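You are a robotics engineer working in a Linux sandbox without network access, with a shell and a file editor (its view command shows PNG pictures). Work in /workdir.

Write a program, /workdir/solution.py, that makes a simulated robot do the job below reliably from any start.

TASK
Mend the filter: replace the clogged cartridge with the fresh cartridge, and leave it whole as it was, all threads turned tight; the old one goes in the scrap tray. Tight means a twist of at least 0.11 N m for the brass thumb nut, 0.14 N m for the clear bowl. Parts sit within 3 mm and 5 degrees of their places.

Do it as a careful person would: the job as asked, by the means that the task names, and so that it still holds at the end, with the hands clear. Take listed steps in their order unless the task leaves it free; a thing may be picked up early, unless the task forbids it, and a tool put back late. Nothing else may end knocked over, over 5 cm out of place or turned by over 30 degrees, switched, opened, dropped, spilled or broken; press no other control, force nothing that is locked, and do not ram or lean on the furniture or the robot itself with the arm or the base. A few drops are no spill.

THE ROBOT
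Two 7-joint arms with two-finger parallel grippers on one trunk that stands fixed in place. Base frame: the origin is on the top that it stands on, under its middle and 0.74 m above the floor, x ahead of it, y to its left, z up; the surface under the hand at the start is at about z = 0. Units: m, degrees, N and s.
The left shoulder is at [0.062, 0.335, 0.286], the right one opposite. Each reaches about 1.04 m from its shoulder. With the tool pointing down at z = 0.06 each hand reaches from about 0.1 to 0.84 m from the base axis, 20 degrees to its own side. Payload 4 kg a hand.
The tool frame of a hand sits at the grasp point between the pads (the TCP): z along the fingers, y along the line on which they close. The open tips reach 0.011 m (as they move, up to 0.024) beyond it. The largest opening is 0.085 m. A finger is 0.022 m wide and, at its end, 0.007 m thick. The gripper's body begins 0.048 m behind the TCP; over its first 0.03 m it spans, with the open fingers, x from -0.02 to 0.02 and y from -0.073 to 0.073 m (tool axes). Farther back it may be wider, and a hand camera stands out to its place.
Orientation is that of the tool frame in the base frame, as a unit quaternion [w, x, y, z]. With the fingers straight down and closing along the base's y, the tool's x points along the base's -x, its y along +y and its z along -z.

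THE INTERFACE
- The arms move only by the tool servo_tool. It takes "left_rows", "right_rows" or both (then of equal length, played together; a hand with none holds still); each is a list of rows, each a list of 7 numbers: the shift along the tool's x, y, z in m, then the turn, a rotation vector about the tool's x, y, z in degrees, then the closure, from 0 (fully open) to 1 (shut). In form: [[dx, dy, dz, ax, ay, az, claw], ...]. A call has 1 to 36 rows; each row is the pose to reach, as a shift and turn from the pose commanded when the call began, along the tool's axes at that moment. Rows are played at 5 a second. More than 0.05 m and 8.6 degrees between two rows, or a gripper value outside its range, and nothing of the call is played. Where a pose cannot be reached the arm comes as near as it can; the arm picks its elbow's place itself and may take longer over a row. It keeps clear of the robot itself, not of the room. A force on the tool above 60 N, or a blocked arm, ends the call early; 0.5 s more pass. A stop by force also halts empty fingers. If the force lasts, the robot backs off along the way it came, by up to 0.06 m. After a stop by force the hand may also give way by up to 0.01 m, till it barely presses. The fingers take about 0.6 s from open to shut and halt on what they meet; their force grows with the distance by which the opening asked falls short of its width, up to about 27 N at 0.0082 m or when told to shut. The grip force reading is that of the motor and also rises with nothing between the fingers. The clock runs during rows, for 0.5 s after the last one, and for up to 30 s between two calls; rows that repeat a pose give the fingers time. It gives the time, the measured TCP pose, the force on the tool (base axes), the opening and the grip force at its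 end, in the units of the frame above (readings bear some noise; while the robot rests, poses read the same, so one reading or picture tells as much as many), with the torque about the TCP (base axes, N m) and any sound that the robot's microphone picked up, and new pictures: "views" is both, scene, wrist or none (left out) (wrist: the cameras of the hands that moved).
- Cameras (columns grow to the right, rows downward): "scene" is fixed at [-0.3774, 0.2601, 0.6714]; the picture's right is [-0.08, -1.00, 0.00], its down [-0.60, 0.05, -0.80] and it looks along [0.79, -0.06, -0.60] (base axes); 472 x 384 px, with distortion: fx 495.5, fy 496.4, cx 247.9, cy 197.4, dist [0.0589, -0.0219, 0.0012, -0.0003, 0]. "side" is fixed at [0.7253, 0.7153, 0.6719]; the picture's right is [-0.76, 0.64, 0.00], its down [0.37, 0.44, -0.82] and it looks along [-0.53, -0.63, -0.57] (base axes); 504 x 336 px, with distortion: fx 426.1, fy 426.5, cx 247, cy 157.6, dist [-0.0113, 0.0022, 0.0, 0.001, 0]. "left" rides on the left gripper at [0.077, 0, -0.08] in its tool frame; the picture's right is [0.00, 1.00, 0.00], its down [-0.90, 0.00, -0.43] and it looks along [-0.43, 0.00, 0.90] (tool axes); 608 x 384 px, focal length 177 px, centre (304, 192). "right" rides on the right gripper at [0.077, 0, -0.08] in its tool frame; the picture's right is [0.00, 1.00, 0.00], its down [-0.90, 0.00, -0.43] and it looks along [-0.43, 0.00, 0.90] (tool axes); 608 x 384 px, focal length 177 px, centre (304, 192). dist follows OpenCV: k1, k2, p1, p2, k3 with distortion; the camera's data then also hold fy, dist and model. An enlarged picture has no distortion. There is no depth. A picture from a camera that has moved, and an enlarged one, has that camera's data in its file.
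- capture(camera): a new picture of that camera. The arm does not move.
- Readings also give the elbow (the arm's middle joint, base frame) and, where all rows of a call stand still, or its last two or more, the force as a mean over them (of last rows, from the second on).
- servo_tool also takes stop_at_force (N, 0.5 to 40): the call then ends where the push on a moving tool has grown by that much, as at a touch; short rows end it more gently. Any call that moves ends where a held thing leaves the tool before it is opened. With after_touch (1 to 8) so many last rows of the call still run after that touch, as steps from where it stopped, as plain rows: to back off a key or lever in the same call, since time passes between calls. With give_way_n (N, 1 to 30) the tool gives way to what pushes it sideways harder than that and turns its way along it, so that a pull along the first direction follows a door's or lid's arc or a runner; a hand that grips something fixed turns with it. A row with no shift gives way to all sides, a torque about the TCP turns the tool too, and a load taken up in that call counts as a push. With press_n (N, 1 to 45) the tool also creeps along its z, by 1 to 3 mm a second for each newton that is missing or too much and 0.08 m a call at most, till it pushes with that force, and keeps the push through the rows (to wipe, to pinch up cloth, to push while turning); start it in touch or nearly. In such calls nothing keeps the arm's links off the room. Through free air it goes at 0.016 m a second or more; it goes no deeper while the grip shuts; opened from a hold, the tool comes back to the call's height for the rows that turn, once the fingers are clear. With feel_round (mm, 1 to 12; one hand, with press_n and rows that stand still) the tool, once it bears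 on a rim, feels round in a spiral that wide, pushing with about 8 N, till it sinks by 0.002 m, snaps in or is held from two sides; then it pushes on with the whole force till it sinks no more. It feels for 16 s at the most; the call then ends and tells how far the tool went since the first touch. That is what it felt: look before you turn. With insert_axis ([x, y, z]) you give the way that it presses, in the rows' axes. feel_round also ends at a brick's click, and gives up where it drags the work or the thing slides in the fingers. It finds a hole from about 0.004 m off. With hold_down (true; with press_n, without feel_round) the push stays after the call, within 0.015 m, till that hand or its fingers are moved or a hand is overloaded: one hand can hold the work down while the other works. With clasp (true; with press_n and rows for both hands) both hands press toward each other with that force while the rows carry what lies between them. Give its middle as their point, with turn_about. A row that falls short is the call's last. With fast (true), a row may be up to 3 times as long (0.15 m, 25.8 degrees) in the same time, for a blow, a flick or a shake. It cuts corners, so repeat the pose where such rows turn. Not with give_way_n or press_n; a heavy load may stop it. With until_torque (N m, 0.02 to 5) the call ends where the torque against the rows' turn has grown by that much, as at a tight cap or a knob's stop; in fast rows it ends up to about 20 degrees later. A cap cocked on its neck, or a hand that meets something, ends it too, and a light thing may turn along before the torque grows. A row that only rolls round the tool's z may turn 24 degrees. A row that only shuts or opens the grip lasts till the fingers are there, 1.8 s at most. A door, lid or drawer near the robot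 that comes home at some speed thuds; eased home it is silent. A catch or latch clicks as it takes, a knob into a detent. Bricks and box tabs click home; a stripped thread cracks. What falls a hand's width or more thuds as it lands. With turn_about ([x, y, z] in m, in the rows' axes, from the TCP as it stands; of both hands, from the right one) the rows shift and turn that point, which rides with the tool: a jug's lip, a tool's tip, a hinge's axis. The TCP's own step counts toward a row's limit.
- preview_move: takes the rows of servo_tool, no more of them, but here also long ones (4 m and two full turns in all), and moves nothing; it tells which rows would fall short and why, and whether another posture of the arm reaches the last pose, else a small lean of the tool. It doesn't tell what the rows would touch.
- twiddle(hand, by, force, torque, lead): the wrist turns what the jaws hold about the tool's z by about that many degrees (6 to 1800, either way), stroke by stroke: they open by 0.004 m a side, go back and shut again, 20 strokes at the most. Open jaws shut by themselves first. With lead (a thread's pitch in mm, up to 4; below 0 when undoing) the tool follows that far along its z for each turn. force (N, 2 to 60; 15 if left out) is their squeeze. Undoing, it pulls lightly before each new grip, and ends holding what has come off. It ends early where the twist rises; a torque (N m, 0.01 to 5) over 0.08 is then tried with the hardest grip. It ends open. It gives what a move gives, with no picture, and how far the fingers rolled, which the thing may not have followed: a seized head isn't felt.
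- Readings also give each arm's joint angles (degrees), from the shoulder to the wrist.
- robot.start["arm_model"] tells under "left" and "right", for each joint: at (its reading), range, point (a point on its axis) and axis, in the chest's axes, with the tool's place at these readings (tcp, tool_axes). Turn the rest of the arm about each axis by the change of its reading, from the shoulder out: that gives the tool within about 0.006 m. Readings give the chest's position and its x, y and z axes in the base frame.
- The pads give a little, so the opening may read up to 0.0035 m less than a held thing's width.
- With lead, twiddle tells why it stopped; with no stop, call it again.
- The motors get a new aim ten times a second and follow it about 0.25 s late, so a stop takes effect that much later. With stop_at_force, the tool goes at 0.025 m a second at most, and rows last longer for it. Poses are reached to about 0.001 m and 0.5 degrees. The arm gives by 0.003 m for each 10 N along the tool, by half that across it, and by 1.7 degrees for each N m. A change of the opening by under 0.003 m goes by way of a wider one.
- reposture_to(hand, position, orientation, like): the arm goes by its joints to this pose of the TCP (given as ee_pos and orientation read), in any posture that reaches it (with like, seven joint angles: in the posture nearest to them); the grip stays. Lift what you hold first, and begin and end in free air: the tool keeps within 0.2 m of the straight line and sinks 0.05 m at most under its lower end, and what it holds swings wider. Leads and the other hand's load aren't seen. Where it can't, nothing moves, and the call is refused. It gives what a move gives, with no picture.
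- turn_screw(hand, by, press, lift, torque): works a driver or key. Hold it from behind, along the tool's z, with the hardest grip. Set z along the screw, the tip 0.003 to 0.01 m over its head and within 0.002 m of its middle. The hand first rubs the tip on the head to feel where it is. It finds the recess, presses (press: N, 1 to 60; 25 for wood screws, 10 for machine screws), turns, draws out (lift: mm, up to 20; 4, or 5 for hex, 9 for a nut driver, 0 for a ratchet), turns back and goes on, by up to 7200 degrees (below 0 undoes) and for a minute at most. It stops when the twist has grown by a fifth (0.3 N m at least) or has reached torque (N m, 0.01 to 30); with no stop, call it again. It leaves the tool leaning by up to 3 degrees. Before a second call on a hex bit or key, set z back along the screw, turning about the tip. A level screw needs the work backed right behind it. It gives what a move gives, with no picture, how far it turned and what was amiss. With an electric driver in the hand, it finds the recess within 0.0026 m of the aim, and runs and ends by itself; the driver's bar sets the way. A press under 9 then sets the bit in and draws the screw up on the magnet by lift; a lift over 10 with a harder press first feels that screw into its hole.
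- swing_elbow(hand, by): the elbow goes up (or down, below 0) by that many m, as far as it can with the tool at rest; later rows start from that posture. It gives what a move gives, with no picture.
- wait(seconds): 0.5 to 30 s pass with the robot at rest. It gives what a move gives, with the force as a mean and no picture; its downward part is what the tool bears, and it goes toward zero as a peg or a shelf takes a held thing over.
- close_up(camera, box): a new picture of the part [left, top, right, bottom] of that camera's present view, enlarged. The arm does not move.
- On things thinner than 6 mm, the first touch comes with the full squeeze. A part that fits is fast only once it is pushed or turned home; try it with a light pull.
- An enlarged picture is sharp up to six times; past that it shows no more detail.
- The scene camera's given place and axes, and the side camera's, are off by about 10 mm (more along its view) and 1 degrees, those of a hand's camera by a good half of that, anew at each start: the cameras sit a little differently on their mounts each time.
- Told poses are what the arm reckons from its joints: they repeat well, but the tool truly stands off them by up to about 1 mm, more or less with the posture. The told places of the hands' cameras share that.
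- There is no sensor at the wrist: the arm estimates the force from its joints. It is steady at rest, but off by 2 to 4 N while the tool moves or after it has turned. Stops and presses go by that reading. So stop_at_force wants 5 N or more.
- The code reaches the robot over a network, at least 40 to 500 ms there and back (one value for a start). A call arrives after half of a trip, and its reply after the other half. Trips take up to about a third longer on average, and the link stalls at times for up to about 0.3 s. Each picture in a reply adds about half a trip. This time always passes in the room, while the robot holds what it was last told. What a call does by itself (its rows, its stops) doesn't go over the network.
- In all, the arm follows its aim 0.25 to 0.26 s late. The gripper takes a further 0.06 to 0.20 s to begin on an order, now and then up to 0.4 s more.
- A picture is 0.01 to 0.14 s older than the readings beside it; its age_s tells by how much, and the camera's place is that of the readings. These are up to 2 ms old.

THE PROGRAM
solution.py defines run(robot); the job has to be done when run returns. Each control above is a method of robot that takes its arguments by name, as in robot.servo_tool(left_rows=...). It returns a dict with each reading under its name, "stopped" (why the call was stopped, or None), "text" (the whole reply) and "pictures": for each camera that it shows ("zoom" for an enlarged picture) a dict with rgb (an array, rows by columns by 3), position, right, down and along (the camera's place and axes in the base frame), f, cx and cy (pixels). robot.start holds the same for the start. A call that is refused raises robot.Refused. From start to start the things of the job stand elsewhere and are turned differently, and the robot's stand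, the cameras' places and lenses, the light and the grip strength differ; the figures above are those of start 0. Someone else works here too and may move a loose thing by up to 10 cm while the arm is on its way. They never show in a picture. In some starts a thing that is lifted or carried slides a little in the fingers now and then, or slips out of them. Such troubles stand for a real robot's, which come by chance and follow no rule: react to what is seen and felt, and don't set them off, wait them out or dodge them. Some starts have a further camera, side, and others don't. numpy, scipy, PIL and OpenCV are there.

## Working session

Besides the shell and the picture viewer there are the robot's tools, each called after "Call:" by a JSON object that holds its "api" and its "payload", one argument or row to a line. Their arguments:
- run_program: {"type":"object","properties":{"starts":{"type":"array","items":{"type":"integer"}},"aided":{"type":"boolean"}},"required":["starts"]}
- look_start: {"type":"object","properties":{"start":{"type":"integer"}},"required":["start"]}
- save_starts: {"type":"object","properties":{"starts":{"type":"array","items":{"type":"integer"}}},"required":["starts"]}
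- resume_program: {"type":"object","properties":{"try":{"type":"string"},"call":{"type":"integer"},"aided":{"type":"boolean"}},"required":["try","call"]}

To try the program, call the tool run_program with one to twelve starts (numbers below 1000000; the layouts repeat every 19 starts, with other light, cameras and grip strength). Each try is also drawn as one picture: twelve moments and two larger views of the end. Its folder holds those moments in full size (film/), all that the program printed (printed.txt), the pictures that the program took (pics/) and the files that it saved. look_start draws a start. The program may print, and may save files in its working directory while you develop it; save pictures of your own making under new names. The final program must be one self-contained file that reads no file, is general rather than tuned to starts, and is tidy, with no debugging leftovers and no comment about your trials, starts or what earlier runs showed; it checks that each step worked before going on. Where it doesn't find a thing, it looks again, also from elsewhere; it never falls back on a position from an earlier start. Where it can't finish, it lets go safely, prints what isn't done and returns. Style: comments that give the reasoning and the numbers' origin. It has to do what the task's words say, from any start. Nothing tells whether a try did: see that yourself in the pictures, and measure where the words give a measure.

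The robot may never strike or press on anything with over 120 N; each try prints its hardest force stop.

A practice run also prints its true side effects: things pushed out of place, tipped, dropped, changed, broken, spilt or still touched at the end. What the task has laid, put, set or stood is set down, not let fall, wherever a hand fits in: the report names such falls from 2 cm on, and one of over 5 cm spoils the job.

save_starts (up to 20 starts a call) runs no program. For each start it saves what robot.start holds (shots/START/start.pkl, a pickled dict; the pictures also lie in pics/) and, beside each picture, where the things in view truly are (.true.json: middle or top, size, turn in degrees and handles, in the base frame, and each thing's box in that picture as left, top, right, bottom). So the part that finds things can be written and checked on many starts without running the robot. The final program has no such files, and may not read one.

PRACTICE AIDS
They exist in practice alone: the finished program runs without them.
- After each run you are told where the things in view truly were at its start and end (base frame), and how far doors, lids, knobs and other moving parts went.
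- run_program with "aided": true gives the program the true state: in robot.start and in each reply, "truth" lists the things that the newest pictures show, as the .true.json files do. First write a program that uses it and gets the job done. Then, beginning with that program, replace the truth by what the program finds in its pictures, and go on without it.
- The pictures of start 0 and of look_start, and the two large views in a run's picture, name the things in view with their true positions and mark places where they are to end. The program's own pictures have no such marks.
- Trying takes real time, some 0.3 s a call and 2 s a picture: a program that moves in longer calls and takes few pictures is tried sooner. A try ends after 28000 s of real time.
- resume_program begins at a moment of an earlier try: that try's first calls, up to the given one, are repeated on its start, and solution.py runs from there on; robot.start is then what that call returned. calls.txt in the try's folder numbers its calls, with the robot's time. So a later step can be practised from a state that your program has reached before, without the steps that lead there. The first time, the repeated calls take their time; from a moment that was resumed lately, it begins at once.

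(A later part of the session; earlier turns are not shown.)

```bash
    rise = np.sum(sight * axes, axis=1, keepdims=True)
    toward = sight - rise * axes + 1e-9
    distance = length(toward)[:, None]
    toward /= distance
    limb = np.arccos(np.minimum(drum.radius / distance, 1.0))  # the wall shows this far round each way
    arc, side = np.arange(14) / 14, np.arange(5) / 5
    # An end whose face shows is bounded by its far arc, the other end by its near arc.
    angles = np.hstack([limb + 2 * arc * (np.pi * (rise > half) - limb), np.tile(-limb, len(side)),
                        -limb - 2 * arc * (np.pi * (rise < -half) - limb), np.tile(limb, len(side))])[..., None]
    heights = half * np.hstack([np.ones_like(arc), 1 - 2 * side, -np.ones_like(arc), 2 * side - 1])[:, None]
    spokes = np.cos(angles) * toward[:, None] + np.sin(angles) * np.cross(axes, toward)[:, None]
    return view.project(middles[:, None] + heights * axes[:, None] + drum.radius * spokes)


def matcher(part, views, near, grain):
    """A function that scores poses near a point: how much more of each drum's colour lies just
    inside its outline than just outside. grain is how far to each side it looks, in m."""
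    layers = []
    for view in views:
        step = max(grain * view.scale(near), 0.8)
        maps = {colour: cv2.GaussianBlur(view.colours[colour], (0, 0), step / 2)
                for colour in {drum.colour for drum in part.drums}}
        layers += [(view, drum, maps[drum.colour], step) for drum in part.drums]

    def match(middles, axes):
        middles, axes = np.atleast_2d(middles, axes)
        total = np.zeros(len(middles))
        for view, drum, image, step in layers:
            corners = outline(view, drum, middles, axes)
            sides = np.roll(corners, -1, axis=1) - corners
            sizes = length(sides) + 1e-9
            points = corners + sides / 2
            out = sides[..., ::-1] * [step, -step] / sizes[..., None]
            out *= np.sign(np.sum(out * (points - points.mean(axis=1, keepdims=True)), axis=2, keepdims=True))
            contrast = np.nan_to_num(sample(image, points - out, np.nan) - sample(image, points + out, np.nan))
            in_sight = drum.high > drum.low or np.sum((view.eye - middles) * axes, axis=1) / drum.high > 1
            total += in_sight * drum.weight * np.average(np.clip(contrast, -1, 1), axis=1, weights=sizes)
        return total / len(views)

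    return match


def fit(part, views, guess, shift, turn=(0, 0, 0), frame=np.eye(3), grains=(0.004, 0.0015, 0.0007)):
    """The best (score, pose) near a guess that may be off by about shift and turn along and
    about the frame's axes. Poses are drawn round the best so far, from coarse grain to fine."""
    random = np.random.default_rng(0)
    leeway = np.array([*shift, *np.radians(turn)])
    mean, spread = np.zeros(6), np.eye(6)

    def poses(steps):
        steps = steps * leeway
        turns = Rotation.from_rotvec(steps[..., 3:] @ frame.T)
        return Pose(guess.middle + steps[..., :3] @ frame.T, turns.as_matrix() @ guess.axis)

    for grain in grains:
        match = matcher(part, views, guess.middle, grain)
        for _ in range(4):
            steps = random.multivariate_normal(mean, spread, 160) * (leeway > 0)
            # The slight pull toward the guess settles what the pictures leave open.
            best = steps[np.argsort(0.002 * np.sum(steps ** 2, axis=1) - match(*poses(steps)))[:16]]
            spread = 0.8 * (best - mean).T @ (best - mean) / len(best) + 0.2 * spread
            mean = best.mean(axis=0)
    return float(match(*poses(mean))[0]), poses(mean)


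RESTING_AXES = np.vstack([UP, -UP, level(np.arange(0, 360, 30))])


def guesses(part, views, floors, count, axes=RESTING_AXES, grain=0.005):
    """The likeliest few poses, well apart, of a part that rests on one of the floor points."""
    floor, axis = combinations(np.arange(len(floors)), np.arange(len(axes)))
    axes = axes[axis]
    middles = floors[floor] + np.outer(part.depth(axes), UP)
    match = matcher(part, views, np.median(middles, axis=0), grain)
    scores = np.hstack([match(middles[i:i + 2000], axes[i:i + 2000]) for i in range(0, len(axes), 2000)])
    found = []
    while len(found) < count and scores.max() > 0:
        best = scores.argmax()
        found.append(Pose(middles[best], axes[best]))
        scores[length(middles - middles[best]) < part.width] = 0
    return found

E
cat > src/c_bench.py <<'E'

# ----------------------------------------------------------------- the bench

CELL = 0.005
CORNER = np.array([-0.3, -0.7, 0.0])  # the map covers all that the arms can reach of the table
GRID = CORNER + CELL * np.moveaxis(np.mgrid[:230, :280, :1], 0, -1)[:, :, 0]
TALLEST = 0.27  # the leaflet; only walls and the robot itself are taller
LEVELS = np.arange(0, TALLEST + 0.04, CELL)


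class Tray(NamedTuple):
    middle: np.ndarray
    yaw: float

    def inset(self, points):
        """How far inside the tray's outer edge the points lie, seen from above."""
        local = (points - self.middle) @ level(np.array([self.yaw, self.yaw + 90])).T
        return np.min(TRAY_HALF - np.abs(local), axis=-1)


def find_tray(views):
    """The yellow rectangle of the tray's size, in the pictures laid out at the height of its rim."""
    yellow = np.mean([view.shows("yellow", GRID + UP * TRAY_RIM) for view in views], axis=0)
    patch = GRID[:45, :45] - GRID[22, 22]
    best, tray = 0.4, None  # the fingers and their load may hide half of it
    for yaw in range(0, 180, 5):
        inset = Tray(np.zeros(3), yaw).inset(patch)
        inside, around = inset > 0, (inset <= 0) & (inset > -0.015)
        scores = cv2.filter2D(yellow, -1, inside / inside.sum() - around / around.sum())
        if scores.max() > best:
            best, tray = scores.max(), Tray(GRID.reshape(-1, 3)[scores.argmax()], yaw)
    return tray


class Bench:
    """What is known to stand on the table."""

    def __init__(self):
        self.filter = None    # the foot of its axis
        self.tray = None
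        self.parts = {}       # the pose of each part that is neither held nor lost
        self.bad_spots = []   # places that proved not to be bare
        self.sightings = np.zeros((len(LEVELS), *GRID.shape[:2]), np.uint8)

    def carve(self, view):
        """Wherever bare table is seen, the whole line of sight to it is empty."""
        bare = cv2.erode(np.float32(view.colours["thing"] < 0.35), np.ones((2, 2)))
        for count, z in zip(self.sightings, LEVELS):
            count += sample(bare, view.project(GRID + UP * z)) > 0.9

    def carved_heights(self):
        # Two sightings, since pale things may mirror the green in one view. A gap under 35 mm
        # (seven levels) does not count as room: the table also shows beneath the hoses.
        empty = ndimage.minimum_filter1d(self.sightings >= 2, 7, axis=0, origin=-3)
        empty[LEVELS >= TALLEST] = True
        return np.float32(LEVELS[empty.argmax(axis=0)])

    @cached_property
    def table(self):
        """The cells that are on the table: all within the outline of its bare top."""
        patches, _ = ndimage.label(ndimage.binary_opening(self.carved_heights() == 0, iterations=4))
        top = patches == np.bincount(patches[patches > 0]).argmax()
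        return cv2.fillConvexPoly(np.uint8(top), cv2.convexHull(cv2.findNonZero(np.uint8(top))), 1) > 0

    @cached_property
    def height_limit(self):
        """Carving overrates whatever hides the table behind it; this bounds it near the filter.
        The leaflet leans away from the filter, rising 1.4 for each 1 of its depth."""
        taken = np.float32(self.carved_heights() > 0)
        spokes, distance = GRID - self.filter, length(GRID - self.filter)
        hidden = np.mean([sample(taken, (self.filter + share * spokes - CORNER)[..., 1::-1] / CELL)
                          for share in np.linspace(0, 1, 60)], axis=0)
        return np.select([distance < HEAD_REACH, distance < 0.3], [HEAD_TOP, 1.4 * hidden * distance], TALLEST)

    def footprint(self, part, margin):
        middle, axis = self.parts[part]
        lean = length(axis * FLAT)
        along, across = np.abs((GRID - middle) @ level(bearing(axis) + np.array([0, 90])).T).transpose(2, 0, 1)
        beyond = np.maximum(along - lean * part.height / 2, 0)
        radius = part.width / 2
        return np.hypot(beyond / (radius * abs(axis[2]) + margin), across / (radius + margin)) < 1

    def heights(self, without=None):
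        """The height of what stands on each cell, leaving out the part that the hand is after."""
        heights = np.minimum(self.carved_heights(), self.height_limit)
        if without in self.parts:
            heights[self.footprint(without, 0.008) & (heights > 0.03)] = 0  # hoses are lower, and stay
        inset, from_axis = self.tray.inset(GRID), length(GRID - self.filter)
        heights[inset > -0.012] = 0
        known = [(inset > -CELL, np.where(inset > TRAY_WALL + CELL, 0, TRAY_RIM)),
                 (from_axis < NECK_RADIUS, NECK_TOP), (from_axis < CELL, STUD_TOP),
                 (length(GRID - [0.01, 0, 0]) < 0.05, 0.11),                 # the foot of the robot's post
                 (length(np.abs(GRID - [0.06, 0, 0]) - [0, 0.33, 0]) < 0.05, TALLEST),  # the arms' bases
                 (~self.table, np.inf)]                                      # a wall may stand at any edge
        known += [(length(GRID - spot) < 0.03, HEAD_TOP) for spot in self.bad_spots]
        known += [(self.footprint(part, 0.002), pose.middle[2] + part.depth(pose.axis))
                  for part, pose in self.parts.items() if part is not without]
        for cells, height in known:
            heights = np.maximum(heights, np.where(cells, height, 0))
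        return heights

    def room(self, without=None):
        """A function that gives, for points, the level distance to the nearest thing as high."""
        heights = self.heights(without)
        distances = np.array([cv2.distanceTransform(np.uint8(heights <= z + CELL / 2), cv2.DIST_L2, 5)
                              - cv2.distanceTransform(np.uint8(heights > z + CELL / 2), cv2.DIST_L2, 5)
                              for z in LEVELS])

        def distance(points):
            cells = np.clip(np.rint((points - CORNER) / CELL).astype(int), 0, np.roll(distances.shape, -1) - 1)
            return CELL * (distances[cells[..., 2], cells[..., 0], cells[..., 1]] - 0.5)

        return distance

    def is_on_filter(self, part):
        pose = self.parts.get(part)
        return pose is not None and length(pose.middle * FLAT - self.filter) < 0.003 and pose.axis[2] > 0.99

    def floors(self, views):
        """Points on which a stray part may rest: wherever the views show something on the
        table, and at any height on the filter."""
        taken = np.mean([view.shows("thing", GRID + UP * 0.012, 0.4) for view in views], axis=0) > 0.45
        on_table = ndimage.binary_dilation(taken) & self.table & (self.heights() < 0.1)
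        on_filter = GRID[length(GRID - self.filter) < 0.035][::2]
        return np.vstack([GRID[on_table][::2], *(on_filter + UP * z for z in (HEAD_TOP, NECK_TOP, NUT.loose_seat))])

E
cat > src/d_arm.py <<'E'

# ------------------------------------------------------------------- the arm

WIDEST = 0.085
WRIST = 0.31                 # from the TCP back to the wrist's centre, by the arm model
REACH = 0.26, 0.715          # of that centre from the shoulder, a little inside the elbow's range
MOST_ROLL = 135              # of the last joint's 175; the rest is for when the elbow swings
PITCHES = -30, 60            # leaning farther, the camera or the gripper's body meets the table
ALOFT = 0.34                 # at this height the fingers pass over all that is on the table
GUARD = 10                   # N: well above the 4 N by which the force reading wanders


class Stance(NamedTuple):
    """A pose of the tool (or an array of them) in which the fingers close along a level line.
    heading is the bearing of the camera's side; pitch swings the fingertips toward that side."""
    place: np.ndarray
    heading: float
    pitch: float = 0.0

    @property
    def axes(self):
        angles = np.stack(np.broadcast_arrays(self.heading, 180.0, self.pitch), axis=-1)
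        return Rotation.from_euler("ZXY", angles, degrees=True).as_matrix()

    def moved(self, shift):
        return self._replace(place=self.place + shift)

    def backed(self, distance):
        return self.moved(-distance * self.axes[..., 2])

    def select(self, index):
        return Stance(*(field[index] for field in self))


def tip_reach(opening):
    """How far the fingertips reach past the TCP: 24 mm shut, 11 mm open, on an arc between."""
    return 0.024 - 0.013 * (opening / WIDEST) ** 2


def tip_depth(opening, pitch):
    """How far under the TCP the lowest corner of a fingertip is; a finger is 22 mm wide."""
    return tip_reach(opening) * np.cos(np.radians(pitch)) + 0.011 * np.abs(np.sin(np.radians(pitch)))


def hand_balls(opening):
    """The hand and wrist as balls: x, y, z in the tool frame, and radius."""
    pad, tip = opening / 2, tip_reach(opening)
    half = [(x, pad + 0.003, tip - 0.004, 0.004) for x in (-0.007, 0, 0.007)]               # fingertip
    half += [(x, pad + 0.007, z, 0.007) for x in (-0.005, 0.005) for z in (0.004, -0.008)]  # finger
    half += [(0, pad + 0.015, -0.035, 0.018), (0, 0.05, -0.068, 0.022)]                     # its links
    half += [(0.055, 0.025, -0.165, 0.025)]                                                 # wrist's housing
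    middle = [(0, 0, -0.07, 0.022), (0.083, 0, -0.095, 0.028)]                              # palm, camera
    middle += [(0, 0, z, 0.047) for z in np.linspace(-0.125, -WRIST, 5)]
    return np.vstack([half, np.array(half) * [1, -1, 1, 1], middle])


def load_balls(part, hold):
    """A held part as small balls round its two ends and its waist."""
    radius = 0.006
    across = np.cross(hold.axis, [0, 1, 0])
    spokes = np.vstack([np.zeros(3), level(np.arange(0, 360, 45))[:, :2] @ [across, [0, 1, 0]]])
    return np.array([[*(hold.middle + end * (part.height / 2 - radius) * hold.axis
                        + (part.width / 2 - radius) * spoke), radius] for end in (-1, 0, 1) for spoke in spokes])


def clearance(room, stance, balls):
    """The least level gap between the balls and anything as high as their undersides."""
    centres = stance.place[..., None, :] + balls[:, :3] @ np.swapaxes(stance.axes, -1, -2)
    return np.min(room(centres - np.outer(balls[:, 3], UP)) - balls[:, 3], axis=-1)


class Arm:
    def __init__(self, robot, hand):
        self.robot, self.hand, self.reply = robot, hand, robot.start
        self.side = 1 if hand == "left" else -1
        self.shoulder = np.array([0.06, 0.33 * self.side, 0.286])
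        self.claw = 0.0
        self.laden = False

    def reading(self, name):
        return np.array(self.reply[f"{self.hand}_{name}"])

    @property
    def place(self):
        return self.reading("ee_pos")

    @property
    def axes(self):
        return Rotation.from_quat(np.roll(self.reading("orientation"), -1)).as_matrix()

    @property
    def stance(self):
        _, closing, fingers = self.axes.T
        heading = bearing(closing) + 90
        return Stance(self.place, heading, np.degrees(np.arctan2(fingers @ level(heading), -fingers[2])))

    def azimuth(self, place):
        return bearing(place - self.shoulder)

    def roll(self, stance):
        """The last joint is in the middle of its range when the camera faces away from the shoulder."""
        return wrap(stance.heading - self.azimuth(stance.place))

    def rolled(self, place, roll, pitch=0.0):
        return Stance(place, self.azimuth(place) + roll, pitch)

    def reaches(self, stance):
        span = length(stance.backed(WRIST).place - self.shoulder)
        return (span > REACH[0]) & (span < REACH[1]) & (np.abs(self.roll(stance)) <= MOST_ROLL)

    def sweep(self, goal):
        """Stances from here to the goal on a curve round the shoulder, which avoids both the
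        zone next to the shoulder and the ends of the last joint's range."""
        here = self.stance
        roll, joint = self.roll(here), -self.side * self.reading("joint angles")[6]
        if abs(roll) > 150:  # near a half turn only the joint tells which way round the hand is
            roll = joint + wrap(roll - joint)
        ends = [[length((s.place - self.shoulder) * FLAT), self.azimuth(s.place), s.place[2], r, s.pitch]
                for s, r in ((here, roll), (goal, self.roll(goal)))]
        radius, azimuth, z, roll, pitch = np.linspace(*ends, 40).T
        return Stance(self.shoulder * FLAT + radius[:, None] * level(azimuth) + np.outer(z, UP), azimuth + roll, pitch)

    def spaced(self, path, step, turn):
        """The way from here along a path, cut into even steps no longer than step and turn."""
        points = np.vstack([np.hstack(self.stance), np.column_stack([np.atleast_2d(path.place), *path[1:]])])
        points[:, 3] = np.unwrap(points[:, 3], period=360)
        change = np.diff(points, axis=0)
        effort = np.cumsum([0, *np.maximum(length(change[:, :3]) / step, length(change[:, 3:]) / turn) + 1e-6])
        marks = np.linspace(0, effort[-1], int(effort[-1]) + 2)[1:]
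        points = np.column_stack([np.interp(marks, effort, column) for column in points.T])
        return Stance(points[:, :3], points[:, 3], points[:, 4])

    def rows(self, path):
        """A path as shifts and turns from the present pose, with no jump at a half turn."""
        turns = Rotation.from_matrix(self.axes.T @ path.axes).as_rotvec(degrees=True)
        for before, turn in zip(turns, turns[1:]):
            if length(turn - before) > 180:
                turn *= 1 - 360 / length(turn)
        return np.hstack([(path.place - self.place) @ self.axes, turns])

    def order(self, rows):
        return {f"{self.hand}_rows": [[*map(float, row), self.claw] for row in rows]}

    def can_follow(self, path):
        rows = self.rows(self.spaced(path, 0.06, 20))
        rows = rows[np.unique(np.linspace(0, len(rows) - 1, 36).astype(int))]  # a call takes 36 rows
        return "every row is in reach" in self.robot.preview_move(**self.order(rows))["text"]

    def servo(self, rows, **options):
        """Play rows of shifts and turns; returns why they were stopped, if they were."""
        self.reply = self.robot.servo_tool(**self.order(rows), **options)
        # The thinnest way to hold any part is the nut's 12 mm disc.
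        if self.laden and ("left the tool" in self.reply["text"] or self.reading("opening") < 0.008):
            self.laden = False
            raise Mishap("it slipped out of the fingers")
        return self.reply["stopped"]

    def follow(self, path, step=0.03, **options):
        """Move along a path, or straight to a stance; returns why it was stopped, if it was."""
        path = self.spaced(path, step, 7)  # a row may turn 8.6 degrees
        for first in range(0, len(path.place), 18):
            leg = path.select(slice(first, first + 18))
            if self.servo(self.rows(leg), **options):
                return self.reply["stopped"]
            if length(self.place - leg.place[-1]) > 0.008 or abs(wrap(self.stance.heading - leg.heading[-1])) > 4:
                raise Mishap("the arm fell short of its aim")
        return None

    def move(self, path, step=0.03, **options):
        """Like follow, where nothing should be in the way."""
        if self.follow(path, step, **options):
            raise Mishap(f"the hand was stopped on its way ({self.reply['stopped']})")

    def creep(self, stance):
        self.move(stance, 0.005, stop_at_force=GUARD)

    def settle(self, stance, within=0.0005):
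        """Take out the millimetre that friction in the joints leaves after a move."""
        for _ in range(3):
            if length(stance.place - self.place) < within and np.abs(stance.axes - self.axes).max() < 0.012:
                break
            self.move(stance)

    def open_to(self, width):
        self.claw = float(np.clip(1 - width / WIDEST, 0, 1))
        self.servo([np.zeros(6)])

    def spin(self, angle, lead=0.0, about=np.zeros(3), step=23, **options):
        """Roll about a line along the fingers, clockwise from above, advancing by lead a turn."""
        angles = np.linspace(0, angle, int(abs(angle) / step) + 2)[1:]  # a pure roll may take 24 a row
        turns = np.outer(angles, UP)
        shifts = about - Rotation.from_rotvec(turns, degrees=True).as_matrix() @ about + turns * lead / 360
        if self.servo(np.hstack([shifts, turns]), **options):
            raise Mishap(f"the turn was stopped ({self.reply['stopped']})")

    def raise_elbow(self):
        """Rolling the hand swings the elbow out bit by bit, and a wall may be near."""
        if abs(self.reading("joint angles")[2]) > 10:
            self.reply = self.robot.swing_elbow(hand=self.hand, by=0.3)

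E
cat > src/e_job.py <<'E'

# ------------------------------------------------------------------- the job

ATTEMPTS = 10               # for each step; turning an upside-down nut over alone takes three
STROKE = 2 * MOST_ROLL
SPARE = 0.018               # the fingers open this much wider than a part, where there is room
LEAST_SPARE = 0.008


def crowding(gap):
    """The cost of a stance that leaves this gap: none from 15 mm on, steep under 2 mm."""
    return ramp(gap, 0.015, 0.002) + np.maximum(0.002 - gap, 0) / 0.002


def resting_lean(skew):
    """The most nearly upright way (0, 90, -90 or 180 degrees of lean) to put down a part that
    sits askew in the fingers. Its lean is its skew less the tool's pitch."""
    leans = 0, 90, -90
    return np.select([np.abs(wrap(skew - lean - np.mean(PITCHES))) <= np.ptp(PITCHES) / 2 + 8 for lean in leans], leans, 180)


class Job:
    def __init__(self, robot):
        # The hand that starts in front of the trunk is the one over the work.
        hands = sorted(("left", "right"), key=lambda hand: abs(robot.start[f"{hand}_ee_pos"][1]))
        self.arm, self.idle_arm = (Arm(robot, hand) for hand in hands)
        self.robot = robot
        self.camera = Camera(self.arm)
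        self.bench = Bench()
        self.part = None  # the part being worked on
        self.hold = None  # its pose in the tool frame, while the arm is laden
        self.to_do = [("take off the clear bowl", BOWL, self.put_aside),
                      ("take off the brass thumb nut", NUT, self.put_aside),
                      ("put the clogged cartridge in the scrap tray", CLOGGED, self.put_in_tray),
                      ("put the fresh cartridge on the filter", FRESH, self.slip_on),
                      ("screw the brass thumb nut tight", NUT, self.screw_on),
                      ("screw the clear bowl tight", BOWL, self.screw_on)]

    def work(self):
        self.persist("move the other arm aside", self.park_idle_arm)
        self.persist("find the filter and the tray", self.survey)
        while self.to_do:
            title, self.part, deliver = self.to_do[0]
            self.persist(title, lambda attempt: self.handle(deliver))
            self.to_do.pop(0)

    def persist(self, title, action):
        for attempt in range(ATTEMPTS):
            try:
                return action(attempt)
            except (Mishap, self.robot.Refused) as trouble:
                print(f"{title}: {trouble}")
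        raise Stuck(f"could not {title}")

    def handle(self, deliver):
        if self.arm.laden:  # still held after a mishap: a new grip from the table is the cure
            self.put_aside()
        if self.part not in self.bench.parts:
            self.find()
        if self.part.lead and self.bench.is_on_filter(self.part):
            self.unscrew()
        else:
            self.pick_up()
        deliver()

    def withdraw(self):
        """Leave nothing in the hand, and the hand well above the work."""
        for action in (self.put_aside, self.lower_and_release):
            try:
                if self.arm.laden:
                    action()
            except (Mishap, Stuck, self.robot.Refused) as trouble:
                print(f"letting go of the {self.part.name}: {trouble}")
        self.rise(self.arm, ALOFT)

    # ---- getting about

    @staticmethod
    def rise(arm, height):
        arm.move(arm.stance.moved(UP * max(height - arm.place[2], 0)))

    def balls(self):
        hand = hand_balls(self.arm.reading("opening"))
        return np.vstack([hand, load_balls(self.part, self.hold)]) if self.arm.laden else hand

    def route(self, goal, room):
        """Straight up, across and straight down, no higher than need be: what slips out of the
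        fingers from low down stays near. It passes 12 mm over what is mapped, and always high
        enough to miss a cartridge that someone has moved."""
        path, balls = self.arm.sweep(goal), self.balls()
        heights = np.arange(min(self.arm.place[2], goal.place[2]), 0.45, 0.005)
        trials = path._replace(place=path.place * FLAT + np.outer(heights - 0.012, UP)[:, None])
        gaps = clearance(room, trials, balls)
        lowest = heights[:, None] + np.min(path.axes[:, 2] @ balls[:, :3].T - balls[:, 3], axis=1)
        fine = (gaps >= np.minimum(gaps[-1], 0.008)) & (lowest > FRESH.height + 0.008)
        z = ndimage.maximum_filter1d(heights[fine.argmax(axis=0)], 5)
        path = path._replace(place=path.place * FLAT + np.outer(z, UP))
        return Stance(*(np.concatenate([field, [end]]) for field, end in zip(path, goal)))

    def travel(self, goal):
        self.arm.move(self.route(goal, self.bench.room()), 0.02 if self.arm.laden else 0.035)
        if abs(self.arm.reading("joint angles")[2]) > 60:
            self.arm.raise_elbow()

    def choose(self, stances, entries, costs):
        """The index of the cheapest stance that the arm can get to by way of its entry."""
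        costs = costs + (self.arm.roll(stances) / 200) ** 2
        costs = np.where(self.arm.reaches(stances) & self.arm.reaches(entries), costs, np.inf)
        room = self.bench.room()
        for _ in range(25):
            best = costs.argmin()
            if np.isinf(costs[best]):
                break
            stance, route = stances.select(best), self.route(entries.select(best), room)
            if self.arm.can_follow(Stance(*(np.concatenate([field, [end]]) for field, end in zip(route, stance)))):
                return best
            costs[(length(stances.place - stance.place) < 0.06) & (np.abs(stances.pitch - stance.pitch) < 5)
                  & (np.abs(wrap(stances.heading - stance.heading)) < 25)] = np.inf
        raise Mishap("the arm cannot get there")

    def over_filter(self):
        """Stand over the filter with the last joint centred and the elbow up."""
        self.travel(self.arm.rolled(self.bench.filter + UP * 0.17, 0))
        self.arm.raise_elbow()

    def park_idle_arm(self, _attempt):
        arm = self.idle_arm
        self.rise(arm, 0.45)
        place = arm.shoulder * FLAT + 0.24 * level(45 * arm.side) + UP * 0.5
        roll = np.clip(-arm.side * arm.reading("joint angles")[6], -MOST_ROLL, MOST_ROLL)
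        arm.move(arm.sweep(arm.rolled(place, roll)))

    # ---- looking

    def survey(self, attempt):
        """Find the filter, calibrate the camera on its nut, and map the bench."""
        arm, camera, bench = self.arm, self.camera, self.bench
        self.rise(arm, 0.38)
        views = []
        elsewhere = 0.06 * level(140 * attempt) * (attempt > 0)
        for x, y, roll in ((0.30, 0.0, 130), (0.25, 0.10, 40), (0.30, 0.0, -50), (0.22, -0.02, -135)):
            place = np.array([x, -arm.side * y, 0.38]) + elsewhere
            arm.move(arm.sweep(arm.rolled(place, -arm.side * roll, pitch=10)))
            views.append(camera.picture())
        camera.learn_table(views)

        # The leaflet has a picture of the nut, so each candidate is checked from close by.
        tops = GRID + UP * NUT.seat
        yellow = np.mean([view.shows("yellow", tops + UP * NUT.height) for view in views], axis=0)
        found = [fit(NUT, [camera.close_up(guess.middle, 0.05)], guess, (0.006, 0.006, 0))
                 for guess in guesses(NUT, views, tops[yellow >= min(0.3, yellow.max())], 3, UP[None], grain=0.007)]
        nut = next((pose.middle for score, pose in found if score > SEEN), None)
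        if nut is None:
            raise Mishap("the nut is not to be seen")

        # Near and far, and off to the sides, to tell a shift of the camera from a turn.
        close_ups = []
        for roll, z, x, y in ((-135, 0.30, 0, 0.05), (-135, 0.16, 0, 0), (-45, 0.16, -0.03, 0.04), (-45, 0.26, 0, 0),
                              (45, 0.16, 0, 0), (45, 0.20, -0.03, -0.05), (135, 0.28, 0, 0), (135, 0.16, 0, 0)):
            stance = arm.rolled(nut * FLAT + UP * z, -arm.side * roll)
            aside = stance.moved(stance.axes @ [x, y, 0])
            arm.move(arm.sweep(aside if length((aside.place - arm.shoulder) * FLAT) > REACH[0] else stance))
            views.append(camera.picture())
            close_ups.append(camera.close_up(nut, 0.035))
        bench.filter = camera.calibrate(close_ups, nut) * FLAT
        bench.tray = find_tray(views[:4])
        if bench.tray is None:
            raise Mishap("the tray is not to be seen")
        for view in views:
            bench.carve(view)
        bench.parts = {part: part.standing(bench.filter + UP * part.seat) for part in (CLOGGED, NUT, BOWL)}

        blue = np.mean([view.shows("blue", GRID + UP * FRESH.height) for view in views[:4]], axis=0)
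        spots = GRID[(blue >= min(0.3, blue.max())) & bench.table]
        for guess in guesses(FRESH, views[:4], spots, 1, UP[None]):
            score, pose = fit(FRESH, views[:4], guess, (0.004, 0.004, 0), grains=(0.004, 0.003))
            if score > SEEN:
                bench.parts[FRESH] = pose

    def circle(self, target):
        """Go to three places aloft that see the target from different sides, about 25 degrees
        off the vertical, and pause at each."""
        offsets = np.arange(-0.3, 0.31, 0.05)
        x, y, heading = combinations(offsets, offsets, np.arange(0, 360, 30))
        places = target * FLAT + np.column_stack([x, y, np.full_like(x, ALOFT)])
        stances = Stance(places, heading, np.zeros_like(x))
        eyes = (places + 0.077 * level(heading)) * FLAT
        ahead = np.sum((target - places) * level(heading), axis=1)
        costs = 10 * np.abs(length(eyes - target * FLAT) - 0.18)
        costs += crowding(clearance(self.bench.room(), stances, self.balls()) - 0.02)
        costs[np.abs(ahead) > 0.15] = np.inf  # behind the fingers, or out of the picture
        for _ in range(3):
            best = self.choose(stances, stances, costs)
            self.travel(stances.select(best))
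            yield
            costs += 3 * ramp(length(eyes - eyes[best]), 0.28, 0)

    def find(self):
        """Look for the part, first round the hand and then farther and farther afield."""
        part, bench = self.part, self.bench
        self.arm.open_to(WIDEST)
        last_seen = self.arm.place * FLAT
        self.rise(self.arm, 0.2)
        for target in (last_seen, *(bench.filter + 0.25 * level(angle) for angle in (-90, 90, 180, 0))):
            views = [self.camera.picture() for _ in self.circle(target)]
            others = [pose.middle for pose in bench.parts.values()]
            for guess in guesses(part, views, bench.floors(views), 4):
                if all(length(guess.middle - other) > 0.02 for other in others) and self.inspect(guess):
                    return
        raise Stuck(f"the {part.name} is nowhere to be seen")

    def inspect(self, guess):
        """Look at a likely place from three sides; if the part is there, note how it lies."""
        part = self.part
        views = [self.camera.close_up(guess.middle, part.height / 2 + 0.04) for _ in self.circle(guess.middle)]
        steps = np.linspace(-1, 1, 13) * max(part.height * 0.6, 0.015)
        foot = guess.middle - UP * part.depth(guess.axis)
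        floors = foot + np.column_stack(combinations(steps, steps, [0, 0.01]))
        match = matcher(part, views, guess.middle, 0.005)
        starts = [pose for axis in RESTING_AXES for pose in guesses(part, views, floors, 1, axis[None])]
        starts = sorted(starts, key=lambda pose: -match(*pose)[0])[:5]
        fits = [fit(part, views, start, (0.003, 0.003, 0.003), (10, 10, 10)) for start in starts]
        score, pose = max(fits, key=lambda found: found[0], default=(0, None))
        if score < SEEN:
            return False
        middle, axis = pose
        if part.reversible and axis[2] < 0:
            axis = -axis
        self.bench.parts[part] = Pose(middle, axis)
        return True

    def confirm(self, within):
        """See that the part still is where it was; returns by how little it is off."""
        part = self.part
        before = self.bench.parts.pop(part)
        view = self.camera.close_up(before.middle, part.height / 2 + 0.03)
        score, pose = fit(part, [view], before, (0.005, 0.005, 0))
        if score < SEEN:
            raise Mishap("it is no longer where it was")
        self.bench.parts[part] = pose
        if length(pose.middle - before.middle) > within:
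            raise Mishap("it is not quite where it was")
        return pose.middle - before.middle

    def held_pose(self):
        return Pose(self.arm.place + self.arm.axes @ self.hold.middle, self.arm.axes @ self.hold.axis)

    @property
    def skew(self):
        """How far the held part's top leans from the wrist toward the camera."""
        return np.degrees(np.arctan2(self.hold.axis[0], -self.hold.axis[2]))

    def check_hold(self):
        """See whether the part has slid in the fingers. One view tells depth less well than the
        grip was aimed, so a new pose is believed only where it matches clearly better."""
        part, arm, pose = self.part, self.arm, self.held_pose()
        view = self.camera.close_up(pose.middle, part.height / 2 + 0.02)
        fits = [fit(part, [view], pose, (0.002 * wide, 0.0005, 0.003 * wide), (0, 5 * wide, 0), arm.axes)
                for wide in (1, 3)]
        score, seen = max(fits, key=lambda found: found[0])
        match = matcher(part, [view], pose.middle, part.width / 20)
        if score > SEEN and match(*seen)[0] > 1.25 * match(*pose)[0]:
            self.hold = Pose((seen.middle - arm.place) @ arm.axes * [1, 0, 1], seen.axis @ arm.axes)

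    def check_home(self):
        """See from above that the part sits on the filter's axis at the height of its seat."""
        part = self.part
        home = part.standing(self.bench.filter + UP * part.seat)
        self.over_filter()
        score, pose = fit(part, [self.camera.close_up(home.middle, 0.045)], home, (0.0004, 0.0004, 0.004))
        if score < SEEN or abs(pose.middle[2] - home.middle[2]) > 0.004:
            del self.bench.parts[part]
            raise Mishap("it is not seen on its seat")

    # ---- taking hold

    def grip(self):
        part, arm = self.part, self.arm
        pose = self.bench.parts.pop(part)
        arm.open_to(0)
        if abs(arm.reading("opening") - part.width) > 0.005:  # the pads give by up to 3.5 mm
            arm.open_to(part.width + SPARE)
            raise Mishap("the fingers did not close on it")
        # Closing centres the part between the pads and squares it to them.
        middle, axis = np.array([pose.middle - arm.place, pose.axis]) @ arm.axes * [1, 0, 1]
        self.hold = Pose(middle, axis / length(axis))
        arm.laden = True

    def release(self, spare=SPARE):
        self.bench.parts[self.part] = self.held_pose()
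        self.arm.laden = False
        self.arm.open_to(self.part.width + spare)

    def plan_grasp(self):
        """The stance to grip the part in and the opening to come with. Along its axis is best;
        failing that, a grip from which it can be put down more nearly upright."""
        part = self.part
        middle, axis = self.bench.parts[part]
        heading, pitch, end = combinations(bearing(axis) + np.arange(0, 360, 10), np.arange(PITCHES[0], PITCHES[1] + 1, 5),
                                           [1, -1] if part.reversible else [1])
        axes = np.outer(end, axis)
        stances = Stance(middle + part.pinch * axes, heading, pitch).backed(part.ahead)
        floor = max(middle[2] - part.depth(axis), 0)
        too_low = floor + 0.003 + tip_depth(part.width, pitch) - stances.place[:, 2]
        stances = stances.moved(np.outer(np.maximum(too_low, 0), UP))

        room, balls = self.bench.room(without=part), hand_balls(part.width + LEAST_SPARE)
        gaps = np.min([clearance(room, stances.backed(back), balls) for back in (0, 0.02, 0.05, 0.08)], axis=0)
        skew = wrap(np.degrees(np.arctan2(np.sum(axes * level(heading), axis=1), axes[:, 2])) + pitch)
        askance = np.abs(level(heading + 90) @ axis)  # the sine of its angle to the pads
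        costs = crowding(gaps) + 10 * askance + 2 * ramp(np.abs(skew), 0, 5) + np.abs(pitch) / 100
        costs += np.abs(resting_lean(skew)) / 45 + np.abs(self.setting_pitch(skew) - wrap(skew - resting_lean(skew))) / 10
        costs[(askance > 0.3) | (gaps < -0.015)] = np.inf
        best = self.choose(stances, stances.backed(0.08), costs)
        self.bench.parts[part] = Pose(middle, axes[best])
        return stances.select(best), part.width + np.clip(LEAST_SPARE + 2 * gaps[best] - 0.006, LEAST_SPARE, SPARE)

    @staticmethod
    def setting_pitch(skew):
        return np.clip(wrap(skew - resting_lean(skew)), *PITCHES)

    def pick_up(self):
        arm = self.arm
        stance, opening = self.plan_grasp()
        self.travel(stance.backed(0.08))
        arm.open_to(opening)
        stance = stance.moved(self.confirm(0.006))
        # Someone may move it while the hand comes, so look again with the tips just short of it.
        arm.creep(stance.backed(self.part.width * 0.7 + 0.012))
        stance = stance.moved(self.confirm(0.003))
        try:
            arm.creep(stance)
        except Mishap:
            del self.bench.parts[self.part]
            arm.move(arm.stance.backed(0.04))
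            raise
        arm.settle(stance)
        self.grip()

    # ---- putting down

    def carrying(self, middles, heading, pitch):
        """The stances that bring the held part's middle to those places."""
        stances = Stance(middles, heading, pitch)
        return stances.moved(-stances.axes @ self.hold.middle)

    def resting_on(self, floors, heading, pitch):
        """The stances in which the held part, or else a fingertip, just touches the floor points."""
        stances = self.carrying(floors, heading, pitch)
        rise = np.maximum(self.part.depth(stances.axes @ self.hold.axis),
                          floors[..., 2] + tip_depth(self.part.width, pitch) - stances.place[..., 2])
        return stances.moved(np.multiply.outer(rise, UP))

    def touch_down(self, floor, heading, pitch):
        """Lower the part till it bears; says whether that was at the height of the floor point."""
        stance = self.resting_on(floor, heading, pitch)
        touched = self.arm.follow(stance.moved(UP * 0.012), 0.005, stop_at_force=GUARD)
        touched = touched or self.arm.follow(stance.moved(-UP * 0.012), 0.002, stop_at_force=6)
        return bool(touched) and self.arm.place[2] - stance.place[2] < 0.004

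    def let_go(self):
        self.release()
        self.arm.move(self.arm.stance.backed(self.part.width * 0.7 + 0.03), 0.015)

    def lower_and_release(self):
        self.arm.follow(self.arm.stance.moved(-UP * self.arm.place[2]), 0.004, stop_at_force=6)
        self.let_go()

    def plan_spot(self):
        """A bare place near the filter with room to put the part down and to take it again."""
        part, bench, room = self.part, self.bench, self.bench.room()
        spots = GRID[::3, ::3].reshape(-1, 3)
        margins = np.minimum(room(spots), -bench.tray.inset(spots)) - max(part.width, part.height) / 2
        usable = (margins > 0.005) & (length(spots - bench.filter) < 0.35) & (spots[:, 0] > 0.08)
        spots, margins = spots[usable], margins[usable]
        costs = 6 * length(spots - bench.filter) + 2 * ramp(margins, 0.045, 0.005)
        for pose in bench.parts.values():  # leave room for the hand at the other parts too
            costs += 2 * ramp(length(spots - pose.middle * FLAT), 0.12, 0.06)

        index, heading = combinations(np.arange(len(spots)), np.arange(0, 360, 20))
        pitch = np.full(len(index), self.setting_pitch(self.skew))
        stances = self.resting_on(spots[index], heading, pitch)
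        next_pitch = {0: 0, 90: PITCHES[0]}.get(int(resting_lean(self.skew)), PITCHES[1])
        again = stances._replace(pitch=np.full(len(index), next_pitch))
        balls = hand_balls(part.width + SPARE)
        costs = costs[index] + sum(crowding(clearance(room, s, balls) - 0.01) for s in (stances, again))
        costs[~(self.arm.reaches(again) & self.arm.reaches(again.backed(0.08)) & self.arm.reaches(stances.backed(0.08)))] = np.inf
        best = self.choose(stances, stances.moved(UP * 0.06), costs)
        return spots[index[best]], stances.select(best)

    def put_aside(self):
        part = self.part
        spot, stance = self.plan_spot()
        self.travel(stance.moved(UP * 0.06))
        skew = self.skew
        self.check_hold()
        if abs(wrap(self.skew - skew)) > 15:
            raise Mishap("it has turned in the fingers")
        if not self.touch_down(spot, stance.heading, self.setting_pitch(self.skew)):
            self.bench.bad_spots.append(spot)
            raise Mishap("it did not come to rest on the table")
        lean = np.radians(resting_lean(self.skew))
        axis = np.cos(lean) * UP + np.sin(lean) * level(stance.heading)
        self.let_go()
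        self.bench.parts[part] = Pose(self.bench.parts[part].middle * FLAT + UP * part.depth(axis), axis)
        self.confirm(0.015)

    def look_for_tray(self):
        """The tray is loose, so it is looked for anew whenever it matters."""
        tray = find_tray([self.camera.picture()])
        tray = tray or find_tray([self.camera.picture() for _ in self.circle(self.bench.tray.middle)])
        if tray is None:
            raise Mishap("the tray is not to be seen")
        self.bench.tray = tray

    def plan_tray_spot(self):
        """Upright in the tray's middle if the arm reaches that; else off the middle, leaning or lying."""
        tray = self.bench.tray
        along, heading, lean = combinations(np.linspace(-0.03, 0.03, 5), np.arange(0, 360, 15),
                                            [0, -10, 10, -20, 20, -30, 30, -90, 90])
        spots = tray.middle + np.outer(along, level(tray.yaw)) + UP * TRAY_FLOOR
        pitch = wrap(self.skew - lean)
        stances = self.resting_on(spots, heading, pitch)
        balls = np.vstack([hand_balls(self.part.width + SPARE), load_balls(self.part, self.hold)])
        costs = crowding(clearance(self.bench.room(), stances, balls)) + 20 * np.abs(along) + np.sqrt(np.abs(lean) / 10)
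        costs[(pitch < PITCHES[0]) | (pitch > PITCHES[1])] = np.inf
        best = self.choose(stances, stances.moved(UP * 0.06), costs)
        return spots[best], stances.select(best)

    def put_in_tray(self):
        bench = self.bench
        inside = TRAY_WALL + self.part.width / 2
        for _ in range(4):
            spot, stance = self.plan_tray_spot()
            self.travel(stance.moved(UP * 0.06))
            self.look_for_tray()
            if bench.tray.inset(spot) < inside + 0.012 or self.arm.place[2] > stance.place[2] + 0.07:
                continue
            self.check_hold()
            landed = self.touch_down(spot, stance.heading, stance.pitch)
            bench.tray = find_tray([self.camera.picture()]) or bench.tray
            if landed and bench.tray.inset(spot) > inside - CELL:
                break
        else:
            raise Mishap("it did not come to rest in the tray")
        self.let_go()
        self.rise(self.arm, 0.16)
        # Standing or lying, a cartridge shows 100 square mm (four cells) or more of its blue caps.
        view = self.camera.picture()
        bench.tray = find_tray([view]) or bench.tray
        if np.sum(view.shows("blue", GRID + UP * TRAY_RIM)[bench.tray.inset(GRID) > 0]) < 3:
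            del bench.parts[self.part]
            raise Mishap("it is not seen in the tray")

    # ---- work on the filter

    def on_axis(self, foot, roll):
        """The stance for gripping the part when it stands on the filter with its foot that high."""
        part = self.part
        return self.arm.rolled(self.bench.filter + UP * (foot + part.height / 2 + part.pinch + part.ahead), roll)

    def regrip(self, foot, roll):
        """Open, roll round the part and take it again squarely."""
        self.release()
        self.bench.parts[self.part] = self.part.standing(self.bench.filter + UP * foot)
        self.arm.spin(self.arm.roll(self.arm.stance) - roll)
        self.arm.settle(self.on_axis(foot, roll), within=0.0008)
        self.grip()

    def comes_off(self):
        """Pull by 4 mm. A free part follows; a thread holds it, and the arm gives at about 10 N."""
        before = self.arm.place[2]
        self.arm.servo([[0, 0, -0.004, 0, 0, 0]])
        if self.arm.place[2] - before > 0.002:
            return True
        self.arm.servo([[0, 0, 0.004, 0, 0, 0]])
        return False

    def unscrew(self):
        """Undo the part in long strokes, rising with its thread, and end holding it."""
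        part, arm = self.part, self.arm
        foot = self.bench.parts[part].middle[2] - part.height / 2
        self.over_filter()
        arm.open_to(part.width + SPARE)
        arm.spin(MOST_ROLL)
        arm.creep(self.on_axis(foot, -MOST_ROLL))
        arm.settle(self.on_axis(foot, -MOST_ROLL))
        self.grip()
        for _ in range(int(part.turns * 360 / STROKE) + 5):  # some to spare, should the pads slip
            arm.spin(-STROKE, part.lead)
            foot += part.lead * STROKE / 360
            if foot > part.loose_seat + part.lead / 10 and self.comes_off():
                return
            foot = min(foot, part.loose_seat)
            self.regrip(foot, -MOST_ROLL)
        self.release()
        raise Mishap("it does not come off its thread")

    def lower_onto_filter(self):
        """Bring the part down the filter's axis till it bears on its seat or its thread."""
        part, arm = self.part, self.arm

        def at(foot):
            stance = self.on_axis(foot, MOST_ROLL)._replace(place=self.bench.filter + UP * foot)
            return stance.moved(-stance.axes @ (self.hold.middle - self.hold.axis * part.height / 2))

        def too_high():
            return arm.place[2] - at(part.loose_seat).place[2]

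        def check_square():
            slid = self.hold.middle - [0, 0, part.pinch + part.ahead]
            if abs(self.skew) > 4 or length(slid) > 0.005:
                raise Mishap("it needs a squarer grip")

        above = NUT.seat + NUT.height + 0.008
        check_square()
        self.travel(at(above))
        self.check_hold()
        check_square()
        arm.settle(at(above))
        if part is BOWL:  # it has 6 mm of play round the cartridge, and meets the neck only far down
            arm.creep(at(NECK_TOP + 0.008))
            arm.settle(at(NECK_TOP + 0.008))
        arm.follow(at(part.loose_seat - 0.008), 0.003, stop_at_force=8)
        arm.servo(np.zeros((6, 6)), press_n=8)
        if too_high() > 0.0018:  # on the stud's tip or the neck's rim it stands 4 mm high or more
            arm.servo(np.zeros((6, 6)), press_n=8, feel_round=4)
        if too_high() > 0.003:
            raise Mishap("it does not go down onto the filter")

    def slip_on(self):
        self.lower_onto_filter()
        self.let_go()
        self.check_home()

    def screw_on(self):
        part, arm = self.part, self.arm
        self.lower_onto_filter()
        # A light push during the first stroke makes the thread take. The part is let go of
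        # only once a pull has shown that it did.
        arm.spin(STROKE, about=self.hold.middle * FLAT, step=15, press_n=5)
        arm.servo([[0, 0, -0.001, 0, 0, 0]])
        if self.comes_off():
            raise Mishap("its thread did not take")
        # Own strokes cannot feel the twist, so they end a quarter turn short of tight.
        left = part.turns * 360 - STROKE
        while left > 90:
            stroke = min(STROKE, left - 90)
            self.regrip(part.seat + part.lead * left / 360, MOST_ROLL)
            arm.spin(stroke, part.lead)
            left -= stroke
        self.regrip(part.seat + part.lead * left / 360, 60)
        self.release()
        self.tighten()
        self.bench.parts[part] = part.standing(self.bench.filter + UP * part.seat)
        if part is NUT:
            self.check_home()

    def tighten(self):
        """Turn to the torque until a further try meets it again with next to no turn."""
        part, arm = self.part, self.arm
        turned = []
        for _ in range(5):
            arm.reply = self.robot.twiddle(hand=arm.hand, by=540, lead=1000 * part.lead, force=25, torque=part.torque)
            turned.append(abs(arm.reply["fingers rolled"]))
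            tight = "torque asked for" in (arm.reply["stopped"] or "") and turned[-1] < 15
            if tight:
                break
        arm.open_to(part.width + SPARE)
        if not tight:
            raise Mishap("it does not get tight")
        if sum(turned) < 15:
            raise Mishap("its thread bound before it was home")


def run(robot):
    job = Job(robot)
    try:
        job.work()
        print("The filter is mended: fresh cartridge in, nut and bowl tight, old cartridge in the tray.")
    except Stuck as reason:
        print(f"Stopped: {reason}. Not done: {'; '.join(title for title, _, _ in job.to_do)}.")
    finally:
        job.withdraw()
E
cat > dev/build.sh <<'E'
#!/bin/bash
# build.sh [extra harness files...] : final program + harness
cd /workdir; cat src/[a-z]_*.py "$@" > solution.py; python3 -m pyflakes solution.py 2>/dev/null; python3 -m py_compile solution.py && wc -l solution.py
E
chmod +x dev/build.sh; dev/build.sh; python3 -c "import numpy,scipy,cv2,sys; print(numpy.__version__,scipy.__version__,cv2.__version__,sys.version)"
```

```text
1260 solution.py
2.3.5 1.16.1 4.12.0 3.13.15 (main, Aug  5 2026, 12:25:43) [GCC 15.3.0]
```

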